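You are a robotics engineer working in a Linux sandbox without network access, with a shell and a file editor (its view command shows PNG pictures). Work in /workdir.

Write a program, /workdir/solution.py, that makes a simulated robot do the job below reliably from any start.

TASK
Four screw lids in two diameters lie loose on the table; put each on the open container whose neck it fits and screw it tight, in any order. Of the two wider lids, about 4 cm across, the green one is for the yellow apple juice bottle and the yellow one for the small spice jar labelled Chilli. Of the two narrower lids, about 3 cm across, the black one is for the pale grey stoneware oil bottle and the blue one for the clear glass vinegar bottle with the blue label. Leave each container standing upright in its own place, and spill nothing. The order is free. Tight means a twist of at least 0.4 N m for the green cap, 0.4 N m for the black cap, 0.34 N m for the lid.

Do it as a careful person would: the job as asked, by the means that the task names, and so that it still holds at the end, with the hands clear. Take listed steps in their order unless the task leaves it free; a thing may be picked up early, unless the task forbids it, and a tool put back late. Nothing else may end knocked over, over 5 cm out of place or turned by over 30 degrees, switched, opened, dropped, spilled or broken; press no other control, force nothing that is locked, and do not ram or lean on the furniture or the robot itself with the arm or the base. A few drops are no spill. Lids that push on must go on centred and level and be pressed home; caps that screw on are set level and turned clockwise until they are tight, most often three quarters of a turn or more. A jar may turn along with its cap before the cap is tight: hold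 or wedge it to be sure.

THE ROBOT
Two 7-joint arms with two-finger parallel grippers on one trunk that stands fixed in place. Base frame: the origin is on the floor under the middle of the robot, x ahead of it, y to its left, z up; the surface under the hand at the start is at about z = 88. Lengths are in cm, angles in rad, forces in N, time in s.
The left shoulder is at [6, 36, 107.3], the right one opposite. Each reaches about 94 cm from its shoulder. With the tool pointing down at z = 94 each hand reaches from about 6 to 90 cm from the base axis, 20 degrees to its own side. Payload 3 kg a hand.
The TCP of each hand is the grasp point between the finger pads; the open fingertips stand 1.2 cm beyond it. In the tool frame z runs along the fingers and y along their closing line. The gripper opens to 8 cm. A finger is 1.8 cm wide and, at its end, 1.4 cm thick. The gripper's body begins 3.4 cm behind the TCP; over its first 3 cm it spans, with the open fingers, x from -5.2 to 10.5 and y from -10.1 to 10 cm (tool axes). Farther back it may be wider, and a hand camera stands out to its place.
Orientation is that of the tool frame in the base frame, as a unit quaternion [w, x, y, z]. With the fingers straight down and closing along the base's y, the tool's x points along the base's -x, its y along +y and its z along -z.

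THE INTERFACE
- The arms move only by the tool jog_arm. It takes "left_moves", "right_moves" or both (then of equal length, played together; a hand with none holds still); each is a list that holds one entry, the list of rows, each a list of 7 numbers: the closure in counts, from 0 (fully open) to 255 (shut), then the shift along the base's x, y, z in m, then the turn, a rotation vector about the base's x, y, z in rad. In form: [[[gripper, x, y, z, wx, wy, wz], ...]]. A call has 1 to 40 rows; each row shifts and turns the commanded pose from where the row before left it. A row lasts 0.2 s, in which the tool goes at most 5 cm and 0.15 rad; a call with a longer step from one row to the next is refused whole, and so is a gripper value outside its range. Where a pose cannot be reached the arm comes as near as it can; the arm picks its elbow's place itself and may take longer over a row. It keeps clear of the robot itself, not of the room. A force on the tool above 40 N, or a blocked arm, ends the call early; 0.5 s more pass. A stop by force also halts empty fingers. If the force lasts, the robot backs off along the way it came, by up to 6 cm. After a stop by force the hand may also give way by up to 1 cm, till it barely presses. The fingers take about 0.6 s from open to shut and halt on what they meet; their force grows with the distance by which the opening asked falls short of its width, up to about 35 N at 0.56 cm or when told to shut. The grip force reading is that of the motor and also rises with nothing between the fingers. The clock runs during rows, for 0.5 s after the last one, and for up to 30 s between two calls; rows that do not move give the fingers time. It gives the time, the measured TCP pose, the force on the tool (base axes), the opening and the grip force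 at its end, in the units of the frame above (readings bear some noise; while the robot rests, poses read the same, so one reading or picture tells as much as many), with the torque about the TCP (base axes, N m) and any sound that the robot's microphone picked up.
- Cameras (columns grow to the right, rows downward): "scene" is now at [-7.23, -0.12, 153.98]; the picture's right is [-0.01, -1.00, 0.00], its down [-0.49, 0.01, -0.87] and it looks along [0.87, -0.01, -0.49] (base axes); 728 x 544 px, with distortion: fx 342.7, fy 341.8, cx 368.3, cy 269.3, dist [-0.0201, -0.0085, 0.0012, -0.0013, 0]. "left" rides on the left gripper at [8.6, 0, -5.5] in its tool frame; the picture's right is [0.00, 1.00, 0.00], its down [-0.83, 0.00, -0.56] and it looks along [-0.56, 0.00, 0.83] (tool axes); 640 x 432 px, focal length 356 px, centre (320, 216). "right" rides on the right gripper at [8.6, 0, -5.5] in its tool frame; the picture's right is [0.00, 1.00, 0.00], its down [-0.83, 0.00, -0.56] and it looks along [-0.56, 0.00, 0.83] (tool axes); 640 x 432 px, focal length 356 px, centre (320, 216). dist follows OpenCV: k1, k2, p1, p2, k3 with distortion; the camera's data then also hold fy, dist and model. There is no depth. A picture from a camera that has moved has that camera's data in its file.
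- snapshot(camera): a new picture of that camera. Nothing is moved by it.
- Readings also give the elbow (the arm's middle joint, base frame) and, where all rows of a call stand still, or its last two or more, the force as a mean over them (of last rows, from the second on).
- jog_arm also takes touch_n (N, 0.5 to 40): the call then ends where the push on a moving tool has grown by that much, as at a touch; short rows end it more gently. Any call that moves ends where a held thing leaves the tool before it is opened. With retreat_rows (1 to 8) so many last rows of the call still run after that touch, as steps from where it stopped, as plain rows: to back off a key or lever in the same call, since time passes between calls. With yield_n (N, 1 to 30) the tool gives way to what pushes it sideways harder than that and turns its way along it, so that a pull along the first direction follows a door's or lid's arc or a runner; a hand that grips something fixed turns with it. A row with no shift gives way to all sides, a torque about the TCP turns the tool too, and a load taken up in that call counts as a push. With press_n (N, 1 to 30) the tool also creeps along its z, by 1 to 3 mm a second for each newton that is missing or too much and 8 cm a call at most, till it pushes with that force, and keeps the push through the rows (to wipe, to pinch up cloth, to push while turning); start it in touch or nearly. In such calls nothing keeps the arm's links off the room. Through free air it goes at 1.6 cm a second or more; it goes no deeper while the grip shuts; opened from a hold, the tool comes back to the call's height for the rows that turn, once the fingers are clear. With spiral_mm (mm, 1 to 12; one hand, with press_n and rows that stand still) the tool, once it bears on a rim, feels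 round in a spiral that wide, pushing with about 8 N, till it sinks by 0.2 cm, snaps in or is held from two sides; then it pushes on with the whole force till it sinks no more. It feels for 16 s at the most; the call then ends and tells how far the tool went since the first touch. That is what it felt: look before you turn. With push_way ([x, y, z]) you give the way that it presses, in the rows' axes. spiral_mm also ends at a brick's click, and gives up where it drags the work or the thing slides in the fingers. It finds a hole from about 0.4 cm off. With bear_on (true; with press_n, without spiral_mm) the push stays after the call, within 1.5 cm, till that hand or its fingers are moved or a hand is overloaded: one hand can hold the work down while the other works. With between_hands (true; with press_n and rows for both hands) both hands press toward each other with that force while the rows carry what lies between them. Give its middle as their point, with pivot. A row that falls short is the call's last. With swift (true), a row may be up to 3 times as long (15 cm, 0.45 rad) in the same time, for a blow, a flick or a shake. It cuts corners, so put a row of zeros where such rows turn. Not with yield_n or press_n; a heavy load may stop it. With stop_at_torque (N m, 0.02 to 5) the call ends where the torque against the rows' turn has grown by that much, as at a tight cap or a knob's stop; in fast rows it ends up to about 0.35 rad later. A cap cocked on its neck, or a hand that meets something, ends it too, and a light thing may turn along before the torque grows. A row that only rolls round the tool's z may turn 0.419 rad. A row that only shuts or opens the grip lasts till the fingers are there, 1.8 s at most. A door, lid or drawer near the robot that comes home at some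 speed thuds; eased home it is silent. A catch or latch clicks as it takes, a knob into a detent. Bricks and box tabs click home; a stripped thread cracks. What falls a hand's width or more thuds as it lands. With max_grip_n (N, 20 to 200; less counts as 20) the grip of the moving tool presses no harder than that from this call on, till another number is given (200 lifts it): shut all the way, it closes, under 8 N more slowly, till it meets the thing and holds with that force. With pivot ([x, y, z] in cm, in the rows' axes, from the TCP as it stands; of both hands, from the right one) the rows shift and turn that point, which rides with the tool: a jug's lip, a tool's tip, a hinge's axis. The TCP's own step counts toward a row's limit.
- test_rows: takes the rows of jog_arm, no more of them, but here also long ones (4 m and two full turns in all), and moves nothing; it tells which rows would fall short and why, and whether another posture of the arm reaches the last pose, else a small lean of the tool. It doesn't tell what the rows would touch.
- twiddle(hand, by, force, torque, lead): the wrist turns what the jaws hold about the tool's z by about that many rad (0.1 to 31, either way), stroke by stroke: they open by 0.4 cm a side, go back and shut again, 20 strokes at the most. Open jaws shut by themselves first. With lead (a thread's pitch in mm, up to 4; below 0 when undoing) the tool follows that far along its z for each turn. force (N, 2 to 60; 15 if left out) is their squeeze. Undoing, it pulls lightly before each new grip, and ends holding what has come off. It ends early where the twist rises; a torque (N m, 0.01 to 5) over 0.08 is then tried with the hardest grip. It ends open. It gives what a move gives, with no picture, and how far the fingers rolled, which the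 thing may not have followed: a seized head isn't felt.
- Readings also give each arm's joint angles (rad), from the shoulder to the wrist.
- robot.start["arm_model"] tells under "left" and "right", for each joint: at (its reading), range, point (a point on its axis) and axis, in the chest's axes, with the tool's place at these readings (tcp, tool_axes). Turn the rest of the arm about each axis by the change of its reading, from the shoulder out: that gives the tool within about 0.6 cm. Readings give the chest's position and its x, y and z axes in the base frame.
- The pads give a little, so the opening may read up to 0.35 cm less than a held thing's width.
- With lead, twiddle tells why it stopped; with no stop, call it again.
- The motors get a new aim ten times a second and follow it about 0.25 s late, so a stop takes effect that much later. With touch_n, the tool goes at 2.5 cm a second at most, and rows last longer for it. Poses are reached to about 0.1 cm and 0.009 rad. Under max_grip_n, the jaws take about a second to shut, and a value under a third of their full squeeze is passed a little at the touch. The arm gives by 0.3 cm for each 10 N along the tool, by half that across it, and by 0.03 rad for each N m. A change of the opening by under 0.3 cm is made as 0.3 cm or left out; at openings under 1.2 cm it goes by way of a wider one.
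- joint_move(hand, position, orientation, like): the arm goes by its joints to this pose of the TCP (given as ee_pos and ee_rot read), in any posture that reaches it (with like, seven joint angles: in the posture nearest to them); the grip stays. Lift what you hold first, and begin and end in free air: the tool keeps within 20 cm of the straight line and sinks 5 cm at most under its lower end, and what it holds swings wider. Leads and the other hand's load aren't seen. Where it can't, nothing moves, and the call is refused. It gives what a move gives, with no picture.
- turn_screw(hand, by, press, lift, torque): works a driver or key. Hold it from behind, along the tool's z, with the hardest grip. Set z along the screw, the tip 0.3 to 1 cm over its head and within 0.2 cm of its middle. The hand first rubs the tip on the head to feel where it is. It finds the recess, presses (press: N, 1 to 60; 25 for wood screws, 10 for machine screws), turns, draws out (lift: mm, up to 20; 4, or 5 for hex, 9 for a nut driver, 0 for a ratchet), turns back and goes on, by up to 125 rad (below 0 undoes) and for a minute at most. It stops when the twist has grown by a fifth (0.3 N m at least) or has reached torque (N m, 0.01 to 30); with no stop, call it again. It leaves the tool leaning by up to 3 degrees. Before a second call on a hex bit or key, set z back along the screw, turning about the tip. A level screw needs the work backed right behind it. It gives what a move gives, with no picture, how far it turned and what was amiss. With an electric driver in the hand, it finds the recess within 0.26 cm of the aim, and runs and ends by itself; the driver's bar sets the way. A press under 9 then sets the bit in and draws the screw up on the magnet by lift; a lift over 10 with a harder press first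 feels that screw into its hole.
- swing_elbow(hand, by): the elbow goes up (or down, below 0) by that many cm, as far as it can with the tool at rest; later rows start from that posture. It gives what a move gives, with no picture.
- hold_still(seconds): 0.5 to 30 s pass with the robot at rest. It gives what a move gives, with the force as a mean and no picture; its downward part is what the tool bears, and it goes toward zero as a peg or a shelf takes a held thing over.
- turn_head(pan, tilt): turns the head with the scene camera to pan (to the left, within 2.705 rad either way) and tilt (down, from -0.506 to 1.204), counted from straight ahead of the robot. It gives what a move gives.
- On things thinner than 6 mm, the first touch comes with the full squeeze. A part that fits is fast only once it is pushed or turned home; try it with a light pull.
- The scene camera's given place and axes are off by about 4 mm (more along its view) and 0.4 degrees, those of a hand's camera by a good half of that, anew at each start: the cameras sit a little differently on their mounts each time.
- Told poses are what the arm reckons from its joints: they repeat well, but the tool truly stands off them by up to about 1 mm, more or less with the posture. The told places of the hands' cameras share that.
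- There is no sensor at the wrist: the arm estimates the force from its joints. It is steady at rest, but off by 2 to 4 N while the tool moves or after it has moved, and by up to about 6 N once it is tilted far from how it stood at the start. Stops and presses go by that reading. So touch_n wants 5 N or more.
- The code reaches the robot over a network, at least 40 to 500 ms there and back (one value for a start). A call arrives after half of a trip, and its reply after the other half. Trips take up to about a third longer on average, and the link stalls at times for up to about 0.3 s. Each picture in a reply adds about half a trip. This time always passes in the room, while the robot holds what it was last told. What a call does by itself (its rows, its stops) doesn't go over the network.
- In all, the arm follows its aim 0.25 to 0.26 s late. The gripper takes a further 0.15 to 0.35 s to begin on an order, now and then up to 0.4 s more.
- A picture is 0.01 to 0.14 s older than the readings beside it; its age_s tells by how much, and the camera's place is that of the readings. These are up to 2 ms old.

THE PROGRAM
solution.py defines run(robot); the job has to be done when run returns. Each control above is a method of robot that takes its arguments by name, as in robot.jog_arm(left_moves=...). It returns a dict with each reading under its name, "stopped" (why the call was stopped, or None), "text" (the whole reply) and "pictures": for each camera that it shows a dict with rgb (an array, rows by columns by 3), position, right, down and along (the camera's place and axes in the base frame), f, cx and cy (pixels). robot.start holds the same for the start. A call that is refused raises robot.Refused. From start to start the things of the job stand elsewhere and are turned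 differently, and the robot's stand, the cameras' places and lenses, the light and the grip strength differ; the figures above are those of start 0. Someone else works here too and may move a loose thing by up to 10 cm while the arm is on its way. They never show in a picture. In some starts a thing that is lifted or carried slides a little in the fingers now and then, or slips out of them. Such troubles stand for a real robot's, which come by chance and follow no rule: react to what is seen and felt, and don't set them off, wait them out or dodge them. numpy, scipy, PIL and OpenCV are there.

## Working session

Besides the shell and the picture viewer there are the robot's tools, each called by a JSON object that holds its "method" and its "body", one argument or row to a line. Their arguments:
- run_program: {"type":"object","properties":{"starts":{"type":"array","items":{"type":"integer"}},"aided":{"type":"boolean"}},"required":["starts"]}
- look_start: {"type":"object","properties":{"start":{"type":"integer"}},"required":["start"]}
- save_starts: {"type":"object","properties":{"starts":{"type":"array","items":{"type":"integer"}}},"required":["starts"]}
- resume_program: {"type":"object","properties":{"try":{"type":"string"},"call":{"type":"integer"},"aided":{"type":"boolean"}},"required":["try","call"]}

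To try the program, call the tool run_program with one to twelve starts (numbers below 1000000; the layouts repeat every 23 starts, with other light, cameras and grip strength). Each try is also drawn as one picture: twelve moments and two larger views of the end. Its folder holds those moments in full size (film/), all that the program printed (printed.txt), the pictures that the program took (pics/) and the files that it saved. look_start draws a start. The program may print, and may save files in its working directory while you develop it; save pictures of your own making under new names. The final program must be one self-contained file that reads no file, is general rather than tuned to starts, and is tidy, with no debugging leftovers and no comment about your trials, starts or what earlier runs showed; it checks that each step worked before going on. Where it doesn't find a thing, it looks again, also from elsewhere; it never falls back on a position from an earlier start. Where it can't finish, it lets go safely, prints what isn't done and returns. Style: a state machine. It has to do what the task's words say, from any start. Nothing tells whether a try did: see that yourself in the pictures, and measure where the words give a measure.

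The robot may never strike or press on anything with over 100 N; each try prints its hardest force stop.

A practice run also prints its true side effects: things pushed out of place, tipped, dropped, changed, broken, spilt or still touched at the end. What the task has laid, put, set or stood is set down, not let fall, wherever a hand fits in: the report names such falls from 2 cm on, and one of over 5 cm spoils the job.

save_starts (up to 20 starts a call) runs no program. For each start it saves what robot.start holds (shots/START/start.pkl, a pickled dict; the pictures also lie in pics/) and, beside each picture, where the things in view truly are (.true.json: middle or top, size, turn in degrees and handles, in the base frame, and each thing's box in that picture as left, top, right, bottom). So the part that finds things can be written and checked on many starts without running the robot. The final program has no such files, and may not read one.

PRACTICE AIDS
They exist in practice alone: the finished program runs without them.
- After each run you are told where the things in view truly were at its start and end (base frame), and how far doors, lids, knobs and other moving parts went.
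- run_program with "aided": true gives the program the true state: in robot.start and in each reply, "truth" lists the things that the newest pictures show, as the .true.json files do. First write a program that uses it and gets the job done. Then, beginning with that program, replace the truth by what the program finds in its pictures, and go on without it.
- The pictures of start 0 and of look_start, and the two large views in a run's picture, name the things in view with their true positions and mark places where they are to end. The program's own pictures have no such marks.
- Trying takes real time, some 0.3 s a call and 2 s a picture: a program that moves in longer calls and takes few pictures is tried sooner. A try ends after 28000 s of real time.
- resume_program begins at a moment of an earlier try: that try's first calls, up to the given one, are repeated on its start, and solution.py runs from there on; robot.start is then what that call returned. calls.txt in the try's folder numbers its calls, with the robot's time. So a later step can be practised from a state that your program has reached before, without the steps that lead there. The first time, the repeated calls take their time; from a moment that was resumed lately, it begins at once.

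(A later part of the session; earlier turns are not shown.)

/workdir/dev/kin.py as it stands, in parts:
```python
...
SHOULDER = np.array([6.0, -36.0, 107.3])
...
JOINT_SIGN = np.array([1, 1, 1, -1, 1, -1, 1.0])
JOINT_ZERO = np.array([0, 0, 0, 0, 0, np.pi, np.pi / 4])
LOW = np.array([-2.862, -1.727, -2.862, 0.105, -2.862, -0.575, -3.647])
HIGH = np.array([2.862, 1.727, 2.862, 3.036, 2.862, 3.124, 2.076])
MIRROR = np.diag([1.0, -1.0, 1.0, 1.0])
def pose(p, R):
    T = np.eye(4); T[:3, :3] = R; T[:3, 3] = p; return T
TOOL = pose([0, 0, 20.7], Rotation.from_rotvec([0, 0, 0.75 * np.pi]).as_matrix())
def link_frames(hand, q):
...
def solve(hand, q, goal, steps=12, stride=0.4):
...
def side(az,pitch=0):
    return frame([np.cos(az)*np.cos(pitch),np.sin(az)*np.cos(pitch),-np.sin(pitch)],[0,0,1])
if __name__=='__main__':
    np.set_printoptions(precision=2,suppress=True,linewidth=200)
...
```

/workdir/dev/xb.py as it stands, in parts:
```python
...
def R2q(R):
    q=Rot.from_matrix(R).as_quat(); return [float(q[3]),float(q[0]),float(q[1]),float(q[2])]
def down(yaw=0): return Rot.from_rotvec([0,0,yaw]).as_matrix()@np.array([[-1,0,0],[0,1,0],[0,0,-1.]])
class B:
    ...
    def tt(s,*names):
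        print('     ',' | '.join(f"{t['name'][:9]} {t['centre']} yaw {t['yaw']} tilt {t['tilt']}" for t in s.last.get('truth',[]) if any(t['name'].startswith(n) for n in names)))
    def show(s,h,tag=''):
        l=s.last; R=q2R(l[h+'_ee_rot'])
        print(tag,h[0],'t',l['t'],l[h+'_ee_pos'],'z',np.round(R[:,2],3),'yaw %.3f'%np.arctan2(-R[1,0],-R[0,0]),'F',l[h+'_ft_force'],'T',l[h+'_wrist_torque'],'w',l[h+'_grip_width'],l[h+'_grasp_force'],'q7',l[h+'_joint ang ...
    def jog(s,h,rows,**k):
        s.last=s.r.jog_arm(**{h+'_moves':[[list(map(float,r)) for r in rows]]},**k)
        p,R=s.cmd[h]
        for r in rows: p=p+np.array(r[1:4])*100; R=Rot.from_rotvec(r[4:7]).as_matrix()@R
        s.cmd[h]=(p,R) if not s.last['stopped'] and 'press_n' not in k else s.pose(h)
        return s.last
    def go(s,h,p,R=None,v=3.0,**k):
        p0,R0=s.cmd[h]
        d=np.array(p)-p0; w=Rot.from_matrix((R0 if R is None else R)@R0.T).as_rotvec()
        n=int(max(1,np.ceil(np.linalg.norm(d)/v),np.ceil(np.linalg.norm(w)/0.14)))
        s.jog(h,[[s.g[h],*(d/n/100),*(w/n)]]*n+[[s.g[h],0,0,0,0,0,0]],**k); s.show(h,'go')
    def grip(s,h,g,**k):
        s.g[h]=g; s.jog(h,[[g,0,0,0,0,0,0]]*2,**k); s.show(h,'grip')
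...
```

```bash
cd /workdir; cat >> dev/kin.py <<'E'
E
python3 - <<'E'
import re
s=open('/workdir/dev/kin.py').read()
s=s[:s.index("if __name__")]
s+='''
def rot(axis, a):
    return Rotation.from_rotvec(np.multiply.outer(a, np.eye(3)['xyz'.index(axis)])).as_matrix()
def postures(hand, goal, margin=0.1, n=72):
    if hand == 'left': goal = MIRROR @ goal @ MIRROR
    T7 = goal @ np.linalg.inv(TOOL)
    q7 = np.tile(np.linspace(-2.86, 2.86, n), 4)
    flip5, flip2 = np.repeat([0, 1, 0, 1], n), np.repeat([1, 1, -1, -1], n)
    up, back = rot('x', np.pi / 2), rot('x', -np.pi / 2)
    R6 = T7[:3, :3] @ (up @ rot('z', q7)).transpose(0, 2, 1)
    v = np.einsum('nji,nj->ni', R6, SHOULDER - T7[:3, 3] + 8.8 * R6[:, :, 0])
    a, b = np.hypot(8.25, 31.6), np.hypot(8.25, 38.4)
    cos4 = (a * a + b * b - (v * v).sum(1)) / (2 * a * b)
    q4 = np.arccos(np.clip(cos4, -1, 1)) - np.arctan2(38.4, -8.25) + np.arctan2(-31.6, -8.25)
    u = rot('z', -q4) @ [-8.25, -31.6, 0] - [-8.25, 38.4, 0]
    sin5 = v[:, 2] / u[:, 0]
    q5 = np.arcsin(np.clip(sin5, -1, 1)); q5 = np.where(flip5, np.sign(q5) * np.pi - q5, q5)
    q6 = (np.arctan2(u[:, 1], u[:, 0] * np.cos(q5)) - np.arctan2(v[:, 1], v[:, 0]) + 1) % (2 * np.pi) - 1
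    R3 = R6 @ (up @ rot('z', q4) @ back @ rot('z', q5) @ up @ rot('z', q6)).transpose(0, 2, 1)
    q1 = np.arctan2(flip2 * R3[:, 1, 2], flip2 * R3[:, 0, 2])
    q2 = flip2 * np.arccos(np.clip(R3[:, 2, 2], -1, 1))
    q3 = np.arctan2(flip2 * R3[:, 2, 1], -flip2 * R3[:, 2, 0])
    q = (np.c_[q1, q2, q3, q4, q5, q6, q7] - JOINT_ZERO) * JOINT_SIGN
    return q[(abs(cos4) < 1) & (abs(sin5) < 1) & (q > LOW + margin).all(1) & (q < HIGH - margin).all(1)]
if __name__=='__main__':
    np.set_printoptions(precision=2,suppress=True,linewidth=200)
    for p in [[60,5.6,96],[54,34,96],[50,25,96],[50,12,96],[50,-12,93.8]]:
      for pitch in (0,0.25):
        print(p,'pitch',pitch,'radial %.2f'%np.arctan2(p[1]+36,p[0]-6))
        for az in np.arange(-0.2,2.01,0.2):
            g=pose(p,side(az,pitch)); q=postures('right',g,0.08,144)
            if not len(q): continue
            F=link_frames('right',q); assert abs(F[:,7]-g).max()<1e-6
            ok=(F[:,4,2,3]>95)&(F[:,3,2,3]>98)&(q[:,1]>-0.5)
            if ok.any():
                m=np.minimum(q-LOW,HIGH-q).min(1); i=np.argmax(np.where(ok,m,-1))
                print('   az %.1f'%az,ok.sum(),q[i],'margin %.2f'%m[i],'elbow',F[i,3,:3,3],'wrist',F[i,4,:3,3])
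'''
open('/workdir/dev/kin.py','w').write(s)
E
python3 dev/kin.py
```

```text
[60, 5.6, 96] pitch 0 radial 0.66
   az -0.2 31 [ 1.53  0.7  -0.73  1.95 -1.71  0.97 -0.49] margin 1.02 elbow [ 12.42 -11.11 127.44] wrist [ 38.9    5.69 103.78]
   az 0.0 25 [ 1.68  0.76 -0.94  2.01 -1.94  0.78 -0.25] margin 0.92 elbow [  9.83 -10.02 126.72] wrist [ 39.3    3.46 104.54]
   az 0.2 45 [ 1.89  1.09 -1.23  2.   -2.23  0.5   0.27] margin 0.63 elbow [  4.32  -5.81 119.65] wrist [ 39.24   3.83 104.47]
   az 0.4 41 [ 1.87  1.03 -1.2   2.06 -2.6   0.66  0.55] margin 0.26 elbow [  4.91  -6.35 120.95] wrist [ 39.13   1.81 103.48]
   az 0.8 18 [-0.61  1.19  1.26  2.09  2.76  0.71 -0.85] margin 0.10 elbow [ 35.28 -46.88 116.83] wrist [ 50.3  -13.84 101.84]
   az 1.0 45 [-0.56  1.05  1.21  2.03  2.45  0.58 -0.45] margin 0.41 elbow [ 34.53 -44.92 120.46] wrist [ 52.01 -13.87 103.94]
   az 1.2 38 [-0.5   0.93  1.13  2.01  2.07  0.6  -0.01] margin 0.79 elbow [ 33.63 -42.69 123.37] wrist [ 52.54 -13.71 104.8 ]
   az 1.4 29 [-0.34  0.76  0.9   1.99  1.81  0.82  0.35] margin 0.97 elbow [ 32.2  -38.55 126.64] wrist [ 53.47 -14.28 104.25]
   az 1.6 29 [0.3  0.59 0.11 1.92 1.83 1.31 0.59] margin 1.03 elbow [ 28.96 -27.99 129.1 ] wrist [ 55.68 -15.24 103.29]
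   az 1.8 28 [ 0.66  0.7  -0.36  1.79  1.84  1.65  0.71] margin 1.03 elbow [ 28.49 -22.1  126.47] wrist [ 59.09 -15.87 102.65]
   az 2.0 25 [0.02 0.82 0.42 1.61 1.28 1.44 0.79] margin 0.91 elbow [ 34.14 -32.08 123.41] wrist [ 62.9  -15.84 102.17]
[60, 5.6, 96] pitch 0.25 radial 0.66
   az -0.2 53 [ 1.06  0.49 -0.24  1.96 -1.75  0.97 -0.69] margin 1.07 elbow [ 18.38 -17.9  131.5 ] wrist [ 40.89   3.79 107.72]
   az 0.0 110 [ 1.69  0.73 -1.03  1.98 -1.83  0.46 -0.41] margin 1.00 elbow [ 10.26 -11.12 128.02] wrist [ 41.94   2.13 108.96]
   az 0.2 65 [ 1.55  0.6  -0.88  2.   -2.29  0.5  -0.17] margin 0.57 elbow [ 12.81 -13.94 130.39] wrist [ 42.74   0.62 109.53]
   az 0.4 40 [ 0.63  0.38  0.07  2.08 -2.67  0.68 -0.33] margin 0.19 elbow [ 21.27 -24.13 133.62] wrist [ 44.52  -4.   109.2 ]
   az 1.0 51 [0.17 0.43 0.45 2.05 2.52 0.62 0.23] margin 0.35 elbow [ 24.99 -29.15 132.97] wrist [ 48.59  -8.39 109.41]
   az 1.2 103 [-0.44  0.83  1.15  1.96  2.08  0.32  0.11] margin 0.78 elbow [ 32.45 -40.18 125.99] wrist [ 52.58 -10.71 109.59]
   az 1.4 80 [-0.24  0.63  0.84  1.98  1.73  0.62  0.55] margin 1.05 elbow [ 29.75 -35.57 129.72] wrist [ 52.34 -11.55 108.37]
   az 1.6 45 [ 0.74  0.52 -0.34  1.93  1.82  1.24  0.75] margin 1.04 elbow [ 24.56 -22.88 130.75] wrist [ 54.51 -13.04 107.33]
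   az 1.8 37 [0.27 0.58 0.16 1.8  1.46 1.21 0.79] margin 1.14 elbow [ 29.   -28.31 129.18] wrist [ 58.1  -13.87 107.09]
   az 2.0 32 [0.36 0.67 0.02 1.64 1.34 1.43 0.83] margin 1.05 elbow [ 30.44 -26.63 126.84] wrist [ 61.81 -14.02 106.85]
[54, 34, 96] pitch 0 radial 0.97
   az -0.2 10 [ 1.11  1.33  0.24  0.67 -1.86  1.48 -1.17] margin 0.40 elbow [ 18.74  -5.93 107.2 ] wrist [32.11 30.19 99.47]
   az 0.0 17 [ 1.11  1.08  0.09  1.07 -1.87  1.27 -0.97] margin 0.65 elbow [ 19.44  -7.24 114.96] wrist [ 33.3   26.76 101.01]
   az 0.2 21 [ 1.15  0.96 -0.04  1.25 -1.97  1.05 -0.81] margin 0.76 elbow [ 18.96  -8.21 118.53] wrist [ 34.97  23.67 102.1 ]
   az 0.4 21 [ 1.31  0.94 -0.36  1.33 -2.06  0.77 -0.57] margin 0.79 elbow [ 16.38  -7.69 119.84] wrist [ 36.77  21.6  103.43]
   az 0.6 29 [ 1.59  1.09 -0.85  1.31 -2.2   0.46 -0.09] margin 0.63 elbow [ 11.57  -5.31 116.98] wrist [ 37.34  21.69 104.77]
   az 0.8 29 [ 1.77  1.41 -1.25  1.26 -2.61  0.34  0.75] margin 0.25 elbow [  7.53  -3.47 109.79] wrist [ 35.25  23.35 102.41]
   az 1.2 35 [ 0.21  1.31  1.16  1.27  2.47  0.34 -0.49] margin 0.39 elbow [ 35.11 -22.01 112.14] wrist [ 50.33  13.22 103.78]
   az 1.4 22 [0.44 1.02 0.69 1.33 2.14 0.56 0.27] margin 0.71 elbow [ 31.19 -18.52 118.54] wrist [ 48.13  14.01 104.47]
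   az 1.6 22 [0.63 0.95 0.33 1.31 1.98 0.82 0.63] margin 0.78 elbow [ 28.8  -16.02 119.44] wrist [ 49.39  13.16 103.09]
   az 1.8 20 [ 0.88  0.99 -0.12  1.21  2.02  1.16  0.87] margin 0.73 elbow [ 26.4  -12.68 117.64] wrist [ 52.13  12.31 101.64]
   az 2.0 14 [ 0.93  1.15 -0.31  0.99  2.    1.4   1.03] margin 0.58 elbow [ 27.22 -11.86 113.1 ] wrist [ 55.74  12.03 100.5 ]
[54, 34, 96] pitch 0.25 radial 0.97
   az -0.2 15 [ 1.25  1.22 -0.19  0.75 -1.24  1.24 -1.25] margin 0.51 elbow [ 17.68  -5.69 110.65] wrist [ 33.37  29.67 103.85]
   az 0.0 24 [ 1.34  1.04 -0.37  1.09 -1.27  0.92 -1.13] margin 0.68 elbow [ 16.04  -6.33 116.56] wrist [ 34.88  26.06 104.79]
   az 0.2 34 [ 1.11  0.91 -0.04  1.24 -1.72  0.85 -1.01] margin 0.81 elbow [ 19.59  -9.19 120.07] wrist [ 36.96  22.96 105.69]
   az 0.4 53 [ 1.07  0.86 -0.05  1.32 -1.95  0.65 -0.89] margin 0.86 elbow [ 20.47 -10.45 121.6 ] wrist [ 39.45  20.45 106.52]
   az 0.6 127 [ 1.37  0.95 -0.58  1.25 -2.08  0.26 -0.49] margin 0.78 elbow [ 16.48  -7.81 120.04] wrist [ 41.35  20.37 108.66]
   az 0.8 44 [ 0.87  0.86  0.12  1.27 -2.64  0.36 -0.53] margin 0.22 elbow [ 24.05 -12.92 121.73] wrist [ 44.5   17.89 108.5 ]
   az 1.2 81 [0.78 0.88 0.28 1.24 2.49 0.29 0.35] margin 0.37 elbow [ 25.41 -13.73 121.22] wrist [ 44.62  18.32 109.12]
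   az 1.4 61 [0.7  0.89 0.36 1.29 2.02 0.4  0.67] margin 0.84 elbow [ 26.67 -14.91 121.24] wrist [ 45.46  16.85 107.78]
   az 1.6 41 [ 0.98  0.88 -0.13  1.31  1.97  0.79  0.95] margin 0.85 elbow [ 23.42 -12.16 121.26] wrist [ 47.37  15.   106.05]
   az 1.8 31 [0.78 0.94 0.09 1.21 1.62 0.89 1.03] margin 0.79 elbow [ 27.04 -14.1  119.31] wrist [ 50.94  13.83 105.48]
   az 2.0 21 [0.63 1.08 0.31 1.02 1.26 1.02 1.15] margin 0.65 elbow [ 30.   -15.38 115.38] wrist [ 54.66  13.21 104.57]
[50, 25, 96] pitch 0 radial 0.95
   az -0.2 22 [ 0.96  0.88  0.34  1.48 -1.89  1.61 -0.85] margin 0.85 elbow [ 20.52 -10.42 121.49] wrist [ 28.4   22.66 101.84]
   az 0.0 27 [ 1.12  0.75  0.07  1.64 -1.9   1.33 -0.73] margin 0.96 elbow [ 17.57 -11.   124.84] wrist [ 29.3   19.16 102.58]
   az 0.2 27 [ 1.5   0.74 -0.46  1.73 -1.91  0.97 -0.53] margin 0.96 elbow [ 11.43  -9.61 125.76] wrist [ 30.59  16.56 103.61]
   az 0.4 28 [ 1.85  0.93 -0.95  1.76 -2.03  0.62 -0.17] margin 0.80 elbow [  4.76  -7.06 122.39] wrist [ 31.5   15.6  104.68]
   az 0.6 42 [ 2.    1.19 -1.21  1.74 -2.39  0.44  0.43] margin 0.47 elbow [  0.33  -5.11 116.28] wrist [ 30.82  16.37 103.98]
   az 0.8 21 [ 2.02  1.22 -1.21  1.8  -2.75  0.61  0.79] margin 0.12 elbow [ -0.34  -5.   115.38] wrist [ 31.07  14.53 102.17]
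   az 1.2 38 [-0.08  1.12  1.15  1.78  2.57  0.55 -0.53] margin 0.29 elbow [ 36.43 -30.98 118.04] wrist [ 46.61   4.11 103.61]
   az 1.4 38 [-0.01  1.    1.04  1.76  2.18  0.54 -0.05] margin 0.68 elbow [ 34.92 -29.24 120.88] wrist [ 46.88   4.53 104.79]
   az 1.6 25 [0.23 0.79 0.68 1.75 1.95 0.81 0.39] margin 0.91 elbow [ 31.06 -24.85 125.02] wrist [ 47.22   4.21 104.12]
   az 1.8 27 [0.54 0.73 0.25 1.69 1.85 1.13 0.63] margin 1.00 elbow [ 28.18 -20.42 125.52] wrist [ 49.62   3.66 103.09]
   az 2.0 24 [ 0.88  0.81 -0.23  1.56  1.89  1.48  0.79] margin 0.92 elbow [ 25.68 -15.37 123.22] wrist [ 52.9    3.56 102.17]
[50, 25, 96] pitch 0.25 radial 0.95
   az -0.2 31 [ 1.29  0.77 -0.16  1.5  -1.4   1.19 -0.93] margin 0.95 elbow [ 14.91  -9.54 124.24] wrist [ 30.23  21.83 106.25]
   az 0.0 37 [ 0.8   0.72  0.43  1.65 -1.87  1.27 -0.89] margin 0.99 elbow [ 22.01 -14.59 126.06] wrist [ 31.32  18.19 106.52]
   az 0.2 54 [ 1.4   0.65 -0.38  1.72 -1.76  0.76 -0.73] margin 1.07 elbow [ 13.41 -11.66 127.77] wrist [ 33.1   15.62 107.5 ]
   az 0.4 121 [ 1.71  0.79 -0.85  1.72 -1.95  0.39 -0.41] margin 0.91 elbow [  8.37  -9.09 125.66] wrist [ 34.72  14.77 108.96]
   az 0.6 54 [ 1.43  0.63 -0.51  1.75 -2.44  0.48 -0.25] margin 0.42 elbow [ 13.47 -12.37 128.57] wrist [ 36.4   13.1  109.39]
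   az 1.2 39 [0.88 0.55 0.04 1.78 2.63 0.56 0.35] margin 0.24 elbow [ 20.74 -17.49 129.81] wrist [ 40.62   9.32 109.12]
   az 1.4 100 [0.12 0.85 0.95 1.69 2.17 0.3  0.15] margin 0.69 elbow [ 31.93 -26.06 124.48] wrist [ 45.62   7.59 109.55]
   az 1.6 75 [0.42 0.66 0.5  1.74 1.86 0.64 0.63] margin 1.00 elbow [ 27.31 -22.17 127.82] wrist [ 45.32   6.55 107.99]
   az 1.8 43 [ 0.94  0.65 -0.19  1.7   1.85  1.08  0.83] margin 1.01 elbow [ 22.48 -16.31 127.48] wrist [ 47.87   5.41 106.85]
   az 2.0 33 [0.37 0.78 0.49 1.58 1.31 0.96 0.91] margin 0.94 elbow [ 30.22 -22.49 124.55] wrist [ 51.45   5.07 106.32]
[50, 12, 96] pitch 0 radial 0.83
   az -0.2 31 [ 1.05  0.55  0.09  1.98 -1.8   1.46 -0.61] margin 1.06 elbow [ 17.21 -15.25 129.89] wrist [ 28.72  11.2  103.24]
   az 0.0 32 [ 1.9   0.73 -0.92  2.07 -1.7   0.89 -0.41] margin 0.96 elbow [  4.18 -10.45 127.56] wrist [ 29.3    8.53 104.09]
   az 0.2 31 [ 1.96  0.74 -1.01  2.12 -2.    0.78 -0.17] margin 0.86 elbow [  3.19 -10.66 127.71] wrist [ 30.     6.47 104.68]
   az 0.4 50 [ 2.14  1.06 -1.26  2.12 -2.31  0.55  0.35] margin 0.56 elbow [ -2.95  -7.57 120.64] wrist [ 29.74   6.75 104.25]
   az 0.6 40 [ 2.14  1.04 -1.24  2.18 -2.64  0.71  0.63] margin 0.22 elbow [ -2.73  -7.68 121.03] wrist [ 29.97   4.62 103.09]
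   az 1.0 27 [-0.5   1.11  1.26  2.19  2.72  0.74 -0.77] margin 0.14 elbow [ 35.55 -43.16 119.23] wrist [ 43.95  -8.71 102.35]
   az 1.2 48 [-0.47  1.    1.23  2.14  2.41  0.61 -0.41] margin 0.45 elbow [ 34.63 -41.74 121.92] wrist [ 45.73  -8.55 104.09]
   az 1.4 39 [-0.42  0.91  1.17  2.12  2.04  0.62 -0.01] margin 0.82 elbow [ 33.7  -40.12 124.1 ] wrist [ 46.53  -8.41 104.8 ]
   az 1.6 31 [-0.2   0.68  0.88  2.09  1.81  0.9   0.35] margin 0.95 elbow [ 30.75 -34.66 128.56] wrist [ 47.55  -8.78 104.25]
   az 1.8 32 [0.29 0.55 0.29 2.01 1.75 1.28 0.55] margin 1.03 elbow [ 27.61 -27.17 130.14] wrist [ 50.19  -9.21 103.48]
   az 2.0 30 [ 0.86  0.65 -0.4   1.88  1.8   1.7   0.67] margin 1.06 elbow [ 24.91 -19.   127.79] wrist [ 53.62  -9.11 102.87]
[50, 12, 96] pitch 0.25 radial 0.83
   az -0.2 44 [ 1.66  0.56 -0.66  1.99 -1.42  0.94 -0.73] margin 1.04 elbow [  9.14 -13.32 130.59] wrist [ 30.78   9.94 107.5 ]
   az 0.0 70 [ 1.58  0.47 -0.6   2.08 -1.72  0.84 -0.61] margin 0.96 elbow [ 10.53 -15.53 132.34] wrist [ 31.73   6.99 108.13]
   az 0.2 115 [ 1.92  0.65 -1.05  2.09 -1.95  0.5  -0.33] margin 0.91 elbow [  5.04 -12.55 130.01] wrist [ 32.92   5.67 109.2 ]
   az 0.4 59 [ 1.72  0.48 -0.84  2.13 -2.38  0.58 -0.17] margin 0.49 elbow [  9.18 -15.85 132.8 ] wrist [ 34.07   3.69 109.53]
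   az 0.6 35 [ 0.62  0.31  0.25  2.19 -2.73  0.73 -0.33] margin 0.13 elbow [ 18.91 -24.24 134.9 ] wrist [ 36.74  -0.48 109.2 ]
   az 1.2 55 [0.24 0.37 0.53 2.16 2.48 0.66 0.23] margin 0.38 elbow [ 22.49 -27.68 134.23] wrist [ 41.59  -3.98 109.41]
   az 1.4 105 [-0.37  0.81  1.2   2.07  2.06  0.34  0.11] margin 0.80 elbow [ 31.98 -37.76 127.02] wrist [ 45.97  -5.46 109.59]
   az 1.6 83 [-0.31  0.72  1.09  2.08  1.63  0.52  0.51] margin 0.96 elbow [ 30.76 -36.32 128.59] wrist [ 46.2   -6.28 108.54]
   az 1.8 47 [-0.21  0.66  0.92  2.03  1.36  0.75  0.71] margin 1.01 elbow [ 30.22 -34.43 129.16] wrist [ 48.57  -7.24 107.56]
   az 2.0 39 [0.43 0.52 0.15 1.9  1.45 1.25 0.75] margin 1.13 elbow [ 26.29 -25.45 130.61] wrist [ 52.21  -7.3  107.33]
[50, -12, 93.8] pitch 0 radial 0.50
   az -0.2 27 [ 2.23  1.11 -1.36  2.53 -1.73  0.49  0.03] margin 0.50 elbow [ -5.46  -8.15 119.94] wrist [ 29.77  -7.59 102.59]
   az 0.0 51 [ 2.25  1.19 -1.35  2.55 -2.15  0.49  0.47] margin 0.49 elbow [ -6.66  -7.65 117.42] wrist [ 29.3   -7.98 101.63]
   az 0.2 50 [ 2.24  1.12 -1.31  2.62 -2.45  0.71  0.71] margin 0.42 elbow [ -5.86  -7.99 119.18] wrist [ 28.57 -10.46 100.45]
   az 0.4 33 [ 2.28  1.36 -1.26  2.66 -2.65  0.83  1.11] margin 0.22 elbow [ -8.42  -7.01 111.58] wrist [ 27.86 -12.78  97.68]
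   az 0.6 33 [-1.28  1.37  1.26  2.66  2.65  0.83 -1.13] margin 0.22 elbow [ 22.47 -63.93 111.19] wrist [ 37.4  -30.24  97.59]
   az 0.8 54 [-1.23  1.09  1.31  2.62  2.44  0.73 -0.69] margin 0.42 elbow [ 23.2  -60.64 120.11] wrist [ 39.57 -30.73 100.61]
   az 1.0 54 [-1.26  1.21  1.36  2.54  2.15  0.48 -0.49] margin 0.49 elbow [ 22.95 -62.2  116.92] wrist [ 42.27 -31.64 101.58]
   az 1.2 32 [-1.25  1.17  1.38  2.53  1.71  0.44 -0.05] margin 0.51 elbow [ 23.12 -61.62 118.13] wrist [ 42.87 -31.44 102.59]
   az 1.4 40 [-1.19  0.99  1.3   2.5   1.37  0.65  0.31] margin 0.54 elbow [ 23.72 -58.54 122.94] wrist [ 43.8  -31.94 102.17]
   az 1.6 38 [-0.89  0.62  0.99  2.39  1.34  1.11  0.43] margin 0.64 elbow [ 25.24 -48.86 130.34] wrist [ 46.9  -32.8  101.78]
   az 1.8 38 [-0.31  0.46  0.39  2.26  1.33  1.5   0.47] margin 0.78 elbow [ 26.9  -39.39 132.16] wrist [ 50.79 -33.07 101.63]
   az 2.0 40 [ 0.75  0.67 -0.75  2.09  1.5   2.09  0.43] margin 0.94 elbow [ 27.65 -23.43 128.27] wrist [ 55.25 -32.36 101.78]
[50, -12, 93.8] pitch 0.25 radial 0.50
   az -0.2 106 [ 2.21  1.16 -1.5   2.47 -1.9   0.11  0.11] margin 0.56 elbow [ -4.76  -7.6  119.32] wrist [ 32.66  -7.46 107.39]
   az 0.0 69 [ 2.19  0.83 -1.44  2.53 -2.35  0.42  0.31] margin 0.50 elbow [ -1.28 -11.59 127.74] wrist [ 32.01  -9.28 107.03]
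   az 0.2 59 [ 2.06  0.23 -1.41  2.66 -2.63  0.82 -0.01] margin 0.23 elbow [  9.14 -24.57 137.73] wrist [ 32.49 -15.6  107.45]
   az 0.8 60 [-1.04  0.2   1.39  2.66  2.63  0.84  0.03] margin 0.23 elbow [ 16.94 -38.62 137.96] wrist [ 37.32 -24.61 107.44]
   az 1.0 69 [-1.19  0.85  1.44  2.53  2.35  0.42 -0.33] margin 0.51 elbow [ 22.65 -55.58 127.45] wrist [ 42.65 -28.66 107.  ]
   az 1.2 106 [-1.21  1.14  1.5   2.48  1.88  0.13 -0.09] margin 0.56 elbow [ 23.95 -60.11 120.07] wrist [ 44.22 -28.94 107.42]
   az 1.4 70 [-1.14  0.68  1.37  2.51  1.48  0.6   0.43] margin 0.52 elbow [ 22.21 -51.99 130.72] wrist [ 43.28 -29.19 106.66]
   az 1.6 52 [-0.21  0.24  0.36  2.42  1.51  1.23  0.51] margin 0.61 elbow [ 21.33 -36.31 136.14] wrist [ 46.2  -30.28 106.34]
   az 1.8 47 [ 0.78  0.39 -0.69  2.29  1.48  1.61  0.51] margin 0.74 elbow [ 22.39 -27.22 134.15] wrist [ 49.91 -30.67 106.34]
   az 2.0 41 [ 0.96  0.6  -0.92  2.15  1.44  1.9   0.47] margin 0.89 elbow [ 23.99 -21.85 130.6 ] wrist [ 53.88 -30.15 106.51]
```

```bash
cd /workdir; cat >> dev/xb.py <<'E'
from kin import *
def Q(b,h): return np.array(b.last[h+'_joint angles'])
def jmove(b,h,T,like=None):
    q=postures(h,T); 
    if like is None:
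        F=link_frames(h,q); like=q[np.argmin(np.abs(q-Q(b,h)).sum(1)+3*np.abs(q[:,2])-0.1*F[:,3,2,3])]
    b.last=b.r.joint_move(hand=h,position=T[:3,3].tolist(),orientation=R2q(T[:3,:3]),like=list(map(float,like)))
    b.cmd[h]=(T[:3,3].copy(),T[:3,:3].copy()); b.show(h,'jm'); print('    like',np.round(like,2),'got',Q(b,h))
def pgo(b,h,p,R=None,**k):
    p0,R0=b.cmd[h]; q=Q(b,h); w=Rot.from_matrix((R0 if R is None else R)@R0.T).as_rotvec()
    for t in np.linspace(0,1,21)[1:]: q,_=solve(h,q,pose(p0+t*(np.array(p)-p0),Rot.from_rotvec(w*t).as_matrix()@R0))
    b.go(h,p,R,**k); print('    pred',np.round(q[0],2),'got',Q(b,h))
E
cat > solution.py <<'E'
import sys; sys.path.insert(0,'/workdir/dev')
from xb import *
def run(robot):
    b=B(robot); log=[]
    def snap(*cs):
        for c in cs: log.append((c,b.last,b.snap(c)))
    pgo(b,'right',[35,-40,135],down())
    jmove(b,'left',pose([40,34.2,125],side(0.0,0.3)),)
    pgo(b,'left',[44,34.2,105],side(0.0,0.0)); snap('left','scene')
    pgo(b,'left',[44,34.2,125],side(0.0,0.0))
    jmove(b,'left',pose([40,40,135],down()))
    jmove(b,'right',pose([40,5.6,125],side(0.1,0)))
    pgo(b,'right',[48,4.4,106]); snap('right','scene')
    pgo(b,'right',[40,-12.2,106],side(0,0)); pgo(b,'right',[40,-12.2,98]); snap('right','scene')
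    pgo(b,'right',[40,-12.2,125])
    jmove(b,'right',pose([42,-34.8-6,125],side(0.5,0)))
    pgo(b,'right',[42,-34.8-6,108]); snap('right','scene')
    pgo(b,'right',[42,-34.8-6,125])
    jmove(b,'right',pose([35,-40,135],down()))
    h='left'
    pgo(b,h,[50,10,122],down()); pgo(b,h,[50,10,100]); snap('left','scene'); pgo(b,h,[50,10,89.5]); b.grip(h,255); pgo(b,h,[50,10,125]); pgo(b,h,[45,35,130])
    a=0.1; d=np.array([np.cos(a),np.sin(a),0]); c=np.array([60.2,5.6,96])
    jmove(b,'right',pose(c-8*d+[0,0,28],side(a,0)))
    pgo(b,'right',c-8*d); snap('right'); pgo(b,'right',c-0.7*d,v=1); snap('right'); b.tt('stone'); b.grip('right',255); b.tt('stone'); snap('right','scene')
    pgo(b,h,[60.2,5.6,125],down(1.2)); pgo(b,h,[60.2,5.6,114]); snap('left','scene')
    pickle.dump(log,open('log.pkl','wb'))
E
```

```text
(no output)
```

{"method": "run_program", "body": {
  "starts": [1],
  "aided": true
}}

```text
start 1: the program ran to its end; ended at 87 s after 42 calls; force stops 0; side effects: oil bottle is still touched; oil bottle/cap is still touched; picture: runs/006_start1/film.png
truly, at the start (base frame, cm): apple juice bottle middle [54.5, 34.2, 97.9], turned 88.0 degrees; stoneware oil bottle middle [60.2, 5.6, 98.6], turned 96.0 degrees; condiment bottle middle [53.0, -34.8, 99.6], turned 36.0 degrees; spice jar middle [49.1, -12.2, 93.0], turned 35.0 degrees
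truly, at the end (base frame, cm): apple juice bottle middle [54.5, 34.2, 97.9], turned 88.0 degrees; stoneware oil bottle middle [60.2, 5.5, 98.6], turned 97.0 degrees; condiment bottle middle [53.0, -34.8, 99.6], turned 36.0 degrees; spice jar middle [49.1, -12.2, 93.0], turned 35.0 degrees; black cap middle [60.2, 5.7, 113.4], turned -21.0 degrees; green cap middle [50.0, 25.0, 88.8], turned -90.0 degrees; lid middle [50.0, -18.0, 88.9], turned -90.0 degrees; pitted cherry middle [86.4, 10.7, 91.6], turned 8.0 degrees; pitted cherry middle [87.0, 8.4, 91.6], turned 37.0 degrees; pitted cherry middle [86.5, 13.4, 91.6], turned 70.0 degrees; pitted cherry middle [89.2, 10.2, 91.6], turned -40.0 degrees; pitted cherry middle [88.7, 13.0, 91.6], turned -64.0 degrees; pitted cherry middle [88.2, 15.6, 91.6], turned -13.0 degrees; pitted cherry middle [90.7, 14.4, 91.6], turned -142.0 degrees; pitted cherry middle [91.8, 11.9, 91.7], turned -120.0 degrees; pitted cherry middle [91.2, 17.0, 91.6], turned -104.0 degrees
002 -1.   ] yaw -0.004 F [-0.7, 0.5, -0.6] T [-0.06, -0.04, -0.16] w 7.99 0.0 q7 0.522  []
    pred [ 0.09 -0.02  0.45  2.29  0.01  0.87  0.52] got [ 0.096 -0.023  0.436  2.288  0.012  0.878  0.522]
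go l t 57.6 [49.92, 9.98, 89.5] z [-0.002  0.002 -1.   ] yaw -0.004 F [0.4, 0.6, 0.1] T [-0.14, 0.1, -0.02] w 7.99 0.1 q7 0.625  []
    pred [ 0.11  0.19  0.41  2.36 -0.13  0.61  0.63] got [ 0.117  0.188  0.41   2.358 -0.133  0.616  0.625]
grip l t 59.5 [49.93, 9.99, 89.52] z [-0.002  0.002 -1.   ] yaw -0.004 F [0.5, 0.6, 0.2] T [-0.13, 0.11, -0.02] w 3.07 43.8 q7 0.625  []
go l t 63.0 [49.9, 10.05, 125.08] z [-0.002  0.002 -1.   ] yaw -0.004 F [-1.0, 0.7, 0.1] T [-0.02, -0.13, -0.03] w 3.07 43.7 q7 0.48  []
    pred [ 0.08 -0.16  0.41  1.78  0.06  1.51  0.48] got [ 0.103 -0.162  0.391  1.777  0.061  1.518  0.48 ]
go l t 65.8 [44.85, 35.0, 130.1] z [ 0.  0. -1.] yaw 0.004 F [-0.2, -1.2, 0.0] T [0.15, 0.05, -0.05] w 3.07 43.5 q7 -0.007  []
    pred [-0.04 -0.48  0.04  1.96  0.02  1.66  0.  ] got [-0.077 -0.487  0.072  1.965  0.033  1.662 -0.007]
jm r t 69.5 [52.23, 4.85, 124.01] z [0.995 0.099 0.   ] yaw -3.142 F [1.4, -2.2, 0.4] T [0.01, -0.34, 0.1] w 7.99 0.0 q7 -0.904  []
    like [ 0.49 -0.16  0.36  2.2  -1.99  0.84 -0.91] got [ 0.489 -0.161  0.365  2.199 -1.99   0.841 -0.904]
go r t 72.7 [52.23, 4.78, 95.96] z [0.995 0.1   0.001] yaw 0.836 F [1.7, -1.0, 2.3] T [0.21, -0.04, 0.07] w 7.99 0.1 q7 -0.443  []
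    pred [ 0.55  0.37  0.39  2.31 -2.3   1.35 -0.45] got [ 0.552  0.375  0.393  2.316 -2.306  1.349 -0.443]
go r t 76.1 [59.48, 5.48, 95.97] z [ 0.995  0.102 -0.   ] yaw -0.000 F [0.9, 0.3, 1.5] T [0.07, -0.18, 0.06] w 7.99 0.0 q7 -0.478  []
    pred [ 0.5   0.48  0.34  2.13 -2.4   1.25 -0.48] got [ 0.51   0.48   0.332  2.131 -2.4    1.25  -0.478]
      stoneware [60.2, 5.6, 98.6] yaw 96.0 tilt 0
grip r t 78.9 [59.55, 5.49, 96.0] z [ 0.995  0.102 -0.   ] yaw -0.000 F [1.8, -0.2, 2.1] T [-0.04, 0.11, 0.02] w 7.1 44.4 q7 -0.48  []
      stoneware [60.2, 5.5, 98.6] yaw 97.0 tilt 0
go l t 83.7 [60.16, 5.63, 125.0] z [ 0.003  0.002 -1.   ] yaw 1.201 F [-0.9, 1.5, -0.9] T [-0.31, -0.17, 0.0] w 3.07 44.5 q7 1.785  []
    pred [ 0.07  0.26  0.54  1.31 -0.13  1.61  1.79] got [ 0.089  0.253  0.515  1.312 -0.127  1.606  1.785]
go l t 85.6 [60.13, 5.65, 114.08] z [ 0.002  0.001 -1.   ] yaw 1.201 F [-0.9, 0.1, -0.6] T [-0.08, -0.12, -0.03] w 3.07 44.0 q7 1.78  []
    pred [ 0.06  0.22  0.51  1.64 -0.11  1.31  1.78] got [ 0.068  0.209  0.494  1.646 -0.105  1.309  1.78 ]
```

```bash
cd /workdir; grep -E "pred|like" runs/006_start1/printed.txt | head -20; cat > dev/prof.py <<'E'
import pickle,numpy as np,cv2,sys
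log=pickle.load(open('runs/006_start1/log.pkl','rb'))
print([(i,c) for i,(c,l,p) in enumerate(log)])
ims=[log[i][2]['rgb'] for i in (0,2,4,6,8,10,11,12,14)]
cv2.imwrite('out/a.png',np.vstack([np.hstack(ims[k:k+3]) for k in (0,3,6)])[...,::-1])
E
python3 dev/prof.py
```

```text
    pred [ 0.01 -0.7  -0.08  1.98 -0.05  1.86 -0.06] got [ 0.012 -0.7   -0.08   1.977 -0.052  1.862 -0.065]
    like [-0.13 -0.99  0.01  2.59 -2.73 -0.3  -0.42] got [-0.124 -0.991  0.014  2.585 -2.749 -0.298 -0.4  ]
    pred [ 0.64 -1.11 -1.1   2.96 -2.78  0.8  -0.81] got [ 0.356 -1.002 -0.447  3.035 -2.854  0.483 -0.623]
    pred [ 0.49 -1.14 -0.51  2.82 -2.43  0.37 -1.15] got [ 0.005 -0.981 -0.136  2.583 -2.395 -0.082 -0.866]
    like [-0.08 -0.56 -0.03  1.89 -0.01  1.81 -0.1 ] got [-0.07  -0.562 -0.03   1.888 -0.017  1.815 -0.103]
    like [ 1.58 -0.37 -0.36  2.4  -1.89  1.24 -1.07] got [ 1.494 -0.363 -0.295  2.398 -1.878  1.216 -1.056]
    pred [ 1.42  0.06 -0.43  2.42 -2.12  1.15 -0.54] got [ 1.358  0.052 -0.367  2.419 -2.128  1.157 -0.543]
    pred [ 1.3  -0.48 -0.34  2.96 -2.13  1.35 -0.62] got [ 1.349 -0.489 -0.393  2.964 -2.138  1.368 -0.63 ]
    pred [ 1.4  -0.14 -0.4   2.93 -2.12  1.43 -0.32] got [ 1.386 -0.141 -0.386  2.925 -2.126  1.428 -0.323]
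    pred [ 1.28 -0.9  -0.29  2.79 -1.94  1.2  -1.21] got [ 1.307 -0.906 -0.305  2.791 -1.946  1.218 -1.222]
    like [ 0.74 -1.29 -1.03  2.55 -2.72 -0.26 -1.39] got [-0.152 -1.086 -0.208  2.889  1.649  0.738  1.216]
    pred [ 0.13 -0.93 -0.7   2.96  1.78  0.71  0.56] got [ 0.412 -1.15  -0.948  3.032  1.742  0.398  0.454]
    pred [ 0.45 -1.31 -0.52  2.9   1.36  0.18  1.28] got [ 0.367 -1.267 -0.483  2.896  1.415  0.26   1.253]
    like [ 0.1  -0.71 -0.12  1.98 -0.08  1.87 -0.02] got [ 0.089 -0.71  -0.119  1.979 -0.08   1.862 -0.026]
    pred [ 0.07 -0.18  0.42  1.87  0.07  1.44  0.48] got [ 0.079 -0.175  0.414  1.864  0.068  1.44   0.475]
    pred [ 0.09 -0.02  0.45  2.29  0.01  0.87  0.52] got [ 0.096 -0.023  0.436  2.288  0.012  0.878  0.522]
    pred [ 0.11  0.19  0.41  2.36 -0.13  0.61  0.63] got [ 0.117  0.188  0.41   2.358 -0.133  0.616  0.625]
    pred [ 0.08 -0.16  0.41  1.78  0.06  1.51  0.48] got [ 0.103 -0.162  0.391  1.777  0.061  1.518  0.48 ]
    pred [-0.04 -0.48  0.04  1.96  0.02  1.66  0.  ] got [-0.077 -0.487  0.072  1.965  0.033  1.662 -0.007]
    like [ 0.49 -0.16  0.36  2.2  -1.99  0.84 -0.91] got [ 0.489 -0.161  0.365  2.199 -1.99   0.841 -0.904]
[(0, 'left'), (1, 'scene'), (2, 'right'), (3, 'scene'), (4, 'right'), (5, 'scene'), (6, 'right'), (7, 'scene'), (8, 'left'), (9, 'scene'), (10, 'right'), (11, 'right'), (12, 'right'), (13, 'scene'), (14, 'left'), (15, 'scene')]
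```

View /workdir/out/a.png

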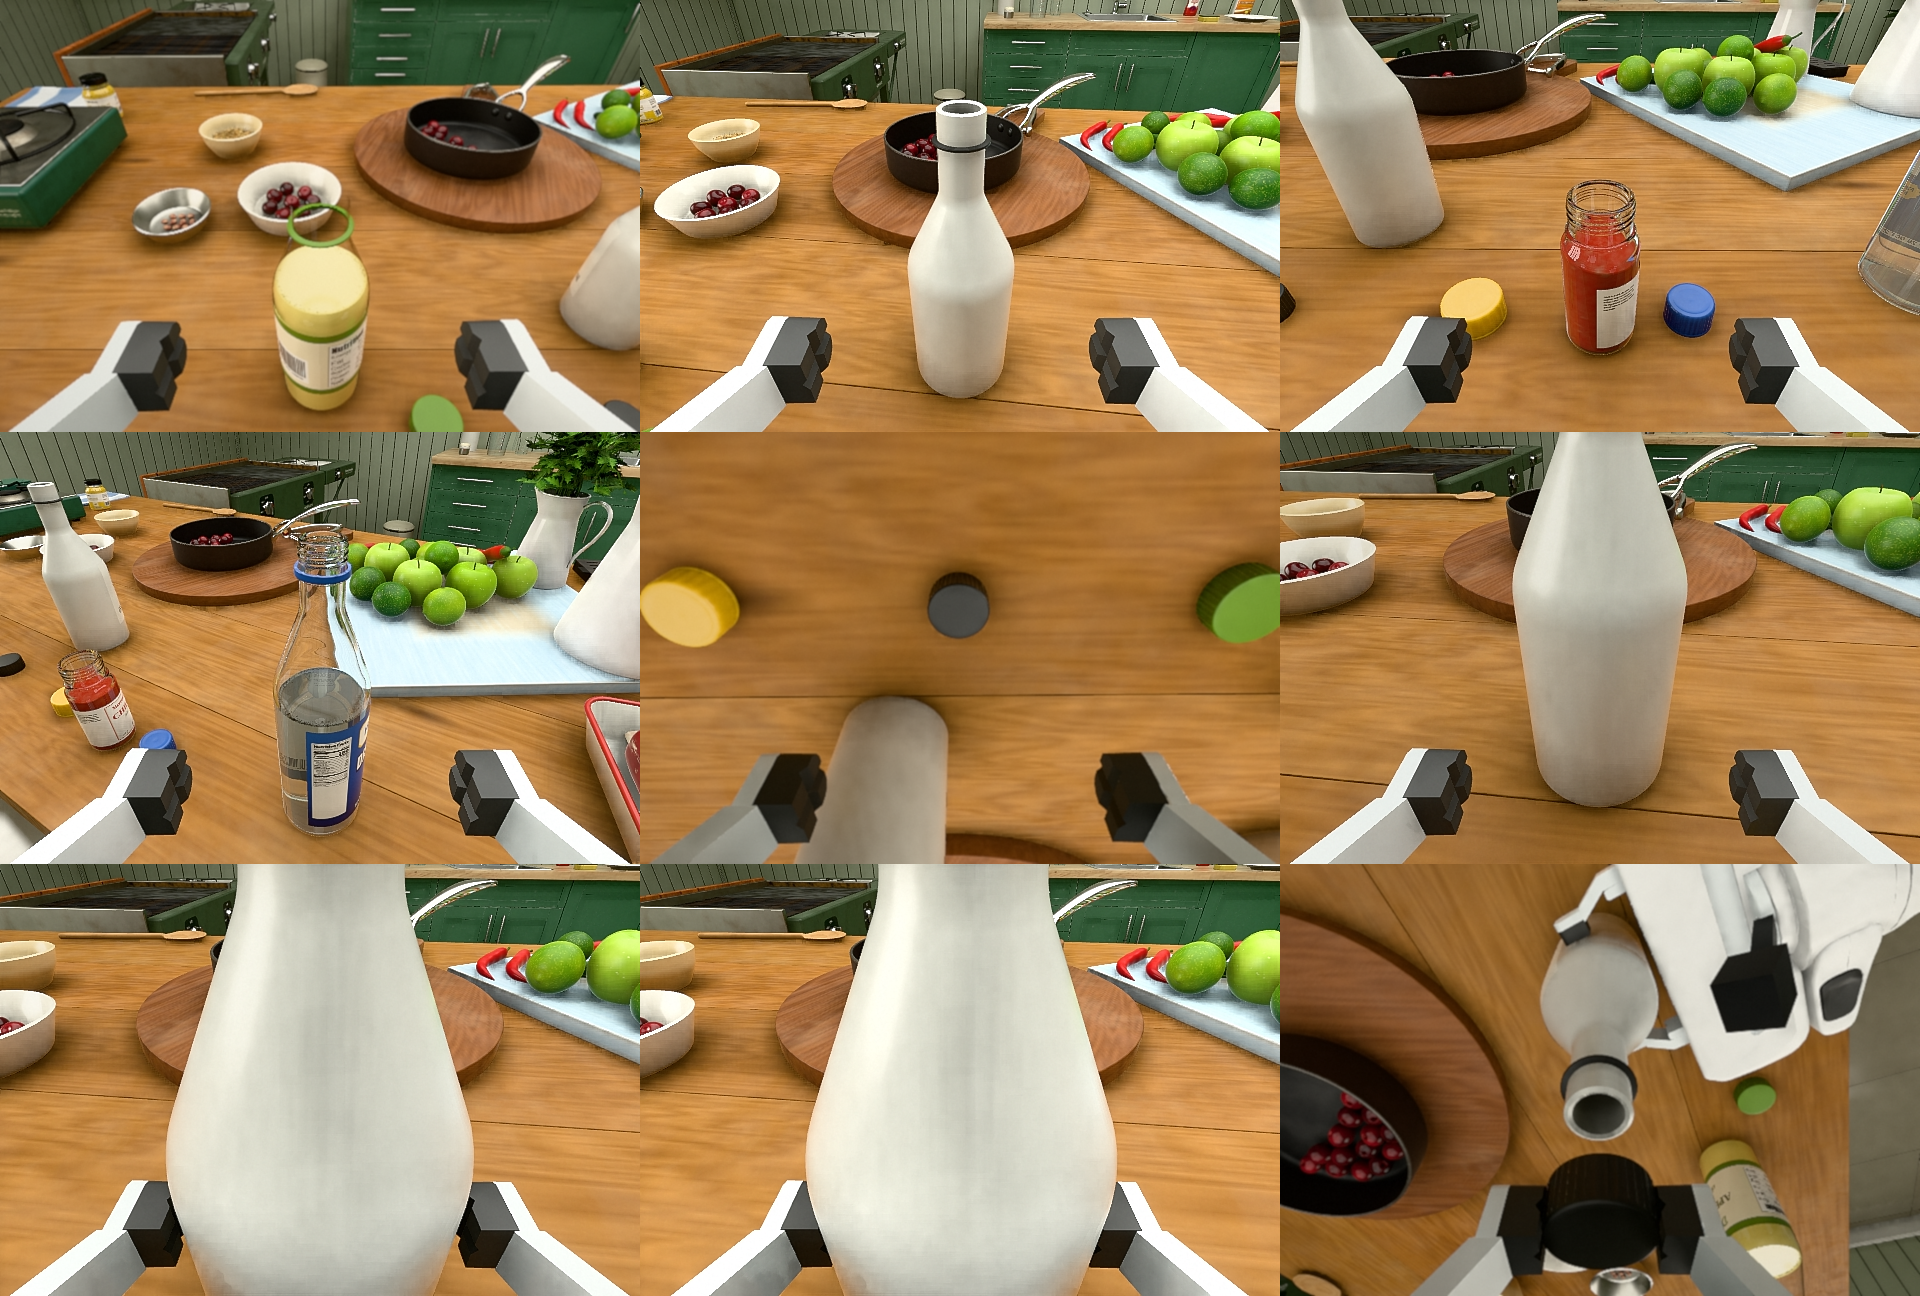

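```bash
cd /workdir; cat > solution.py <<'E'
import sys; sys.path.insert(0,'/workdir/dev')
from xb import *
def run(robot):
    b=B(robot); h='left'; c=np.array([60.2,5.5,0])
    b.last=robot.hold_still(seconds=0.5); b.cmd={k:b.pose(k) for k in b.cmd}; b.g={'left':255,'right':255}
    def both(tag):
        l=b.last; out=tag
        for k in ('left','right'):
            p,R=b.pose(k); F=np.array(l[k+'_ft_force']); T=np.array(l[k+'_wrist_torque'])+np.cross((p-c)/100,F)
            out+=f" | {k[0]} {p} yaw {np.arctan2(-R[0,1],R[1,1]):.3f} F {F} Tz {T[2]:.2f} w {l[k+'_grip_width']}"
        tt={t['name'][:5]:t for t in l['truth']}
        if 'stone' in tt and 'black' in tt: out+=f" | bottle {tt['stone']['yaw']} cap {tt['black']['yaw']} z {tt['black']['centre'][2]}"
        print(out,(l['stopped'] or '')[:150],[(k,v) for k,v in l.items() if 'sound' in k or 'heard' in k])
    b.go(h,[60.2,5.5,110.6]); both('above')
    b.jog(h,[[255,0,0,0,0,0,0]]*6,press_n=8); both('press')
    for i in range(3):
        b.jog(h,[[255,0,0,0,0,0,-0.14]]*9,press_n=8,stop_at_torque=0.35); both('turn')
    for i in range(22):
        b.jog(h,[[255,0,0,0,0,0,-0.03]]*2); both('small')
    print(b.last['text'])
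E
```

```text
(no output)
```

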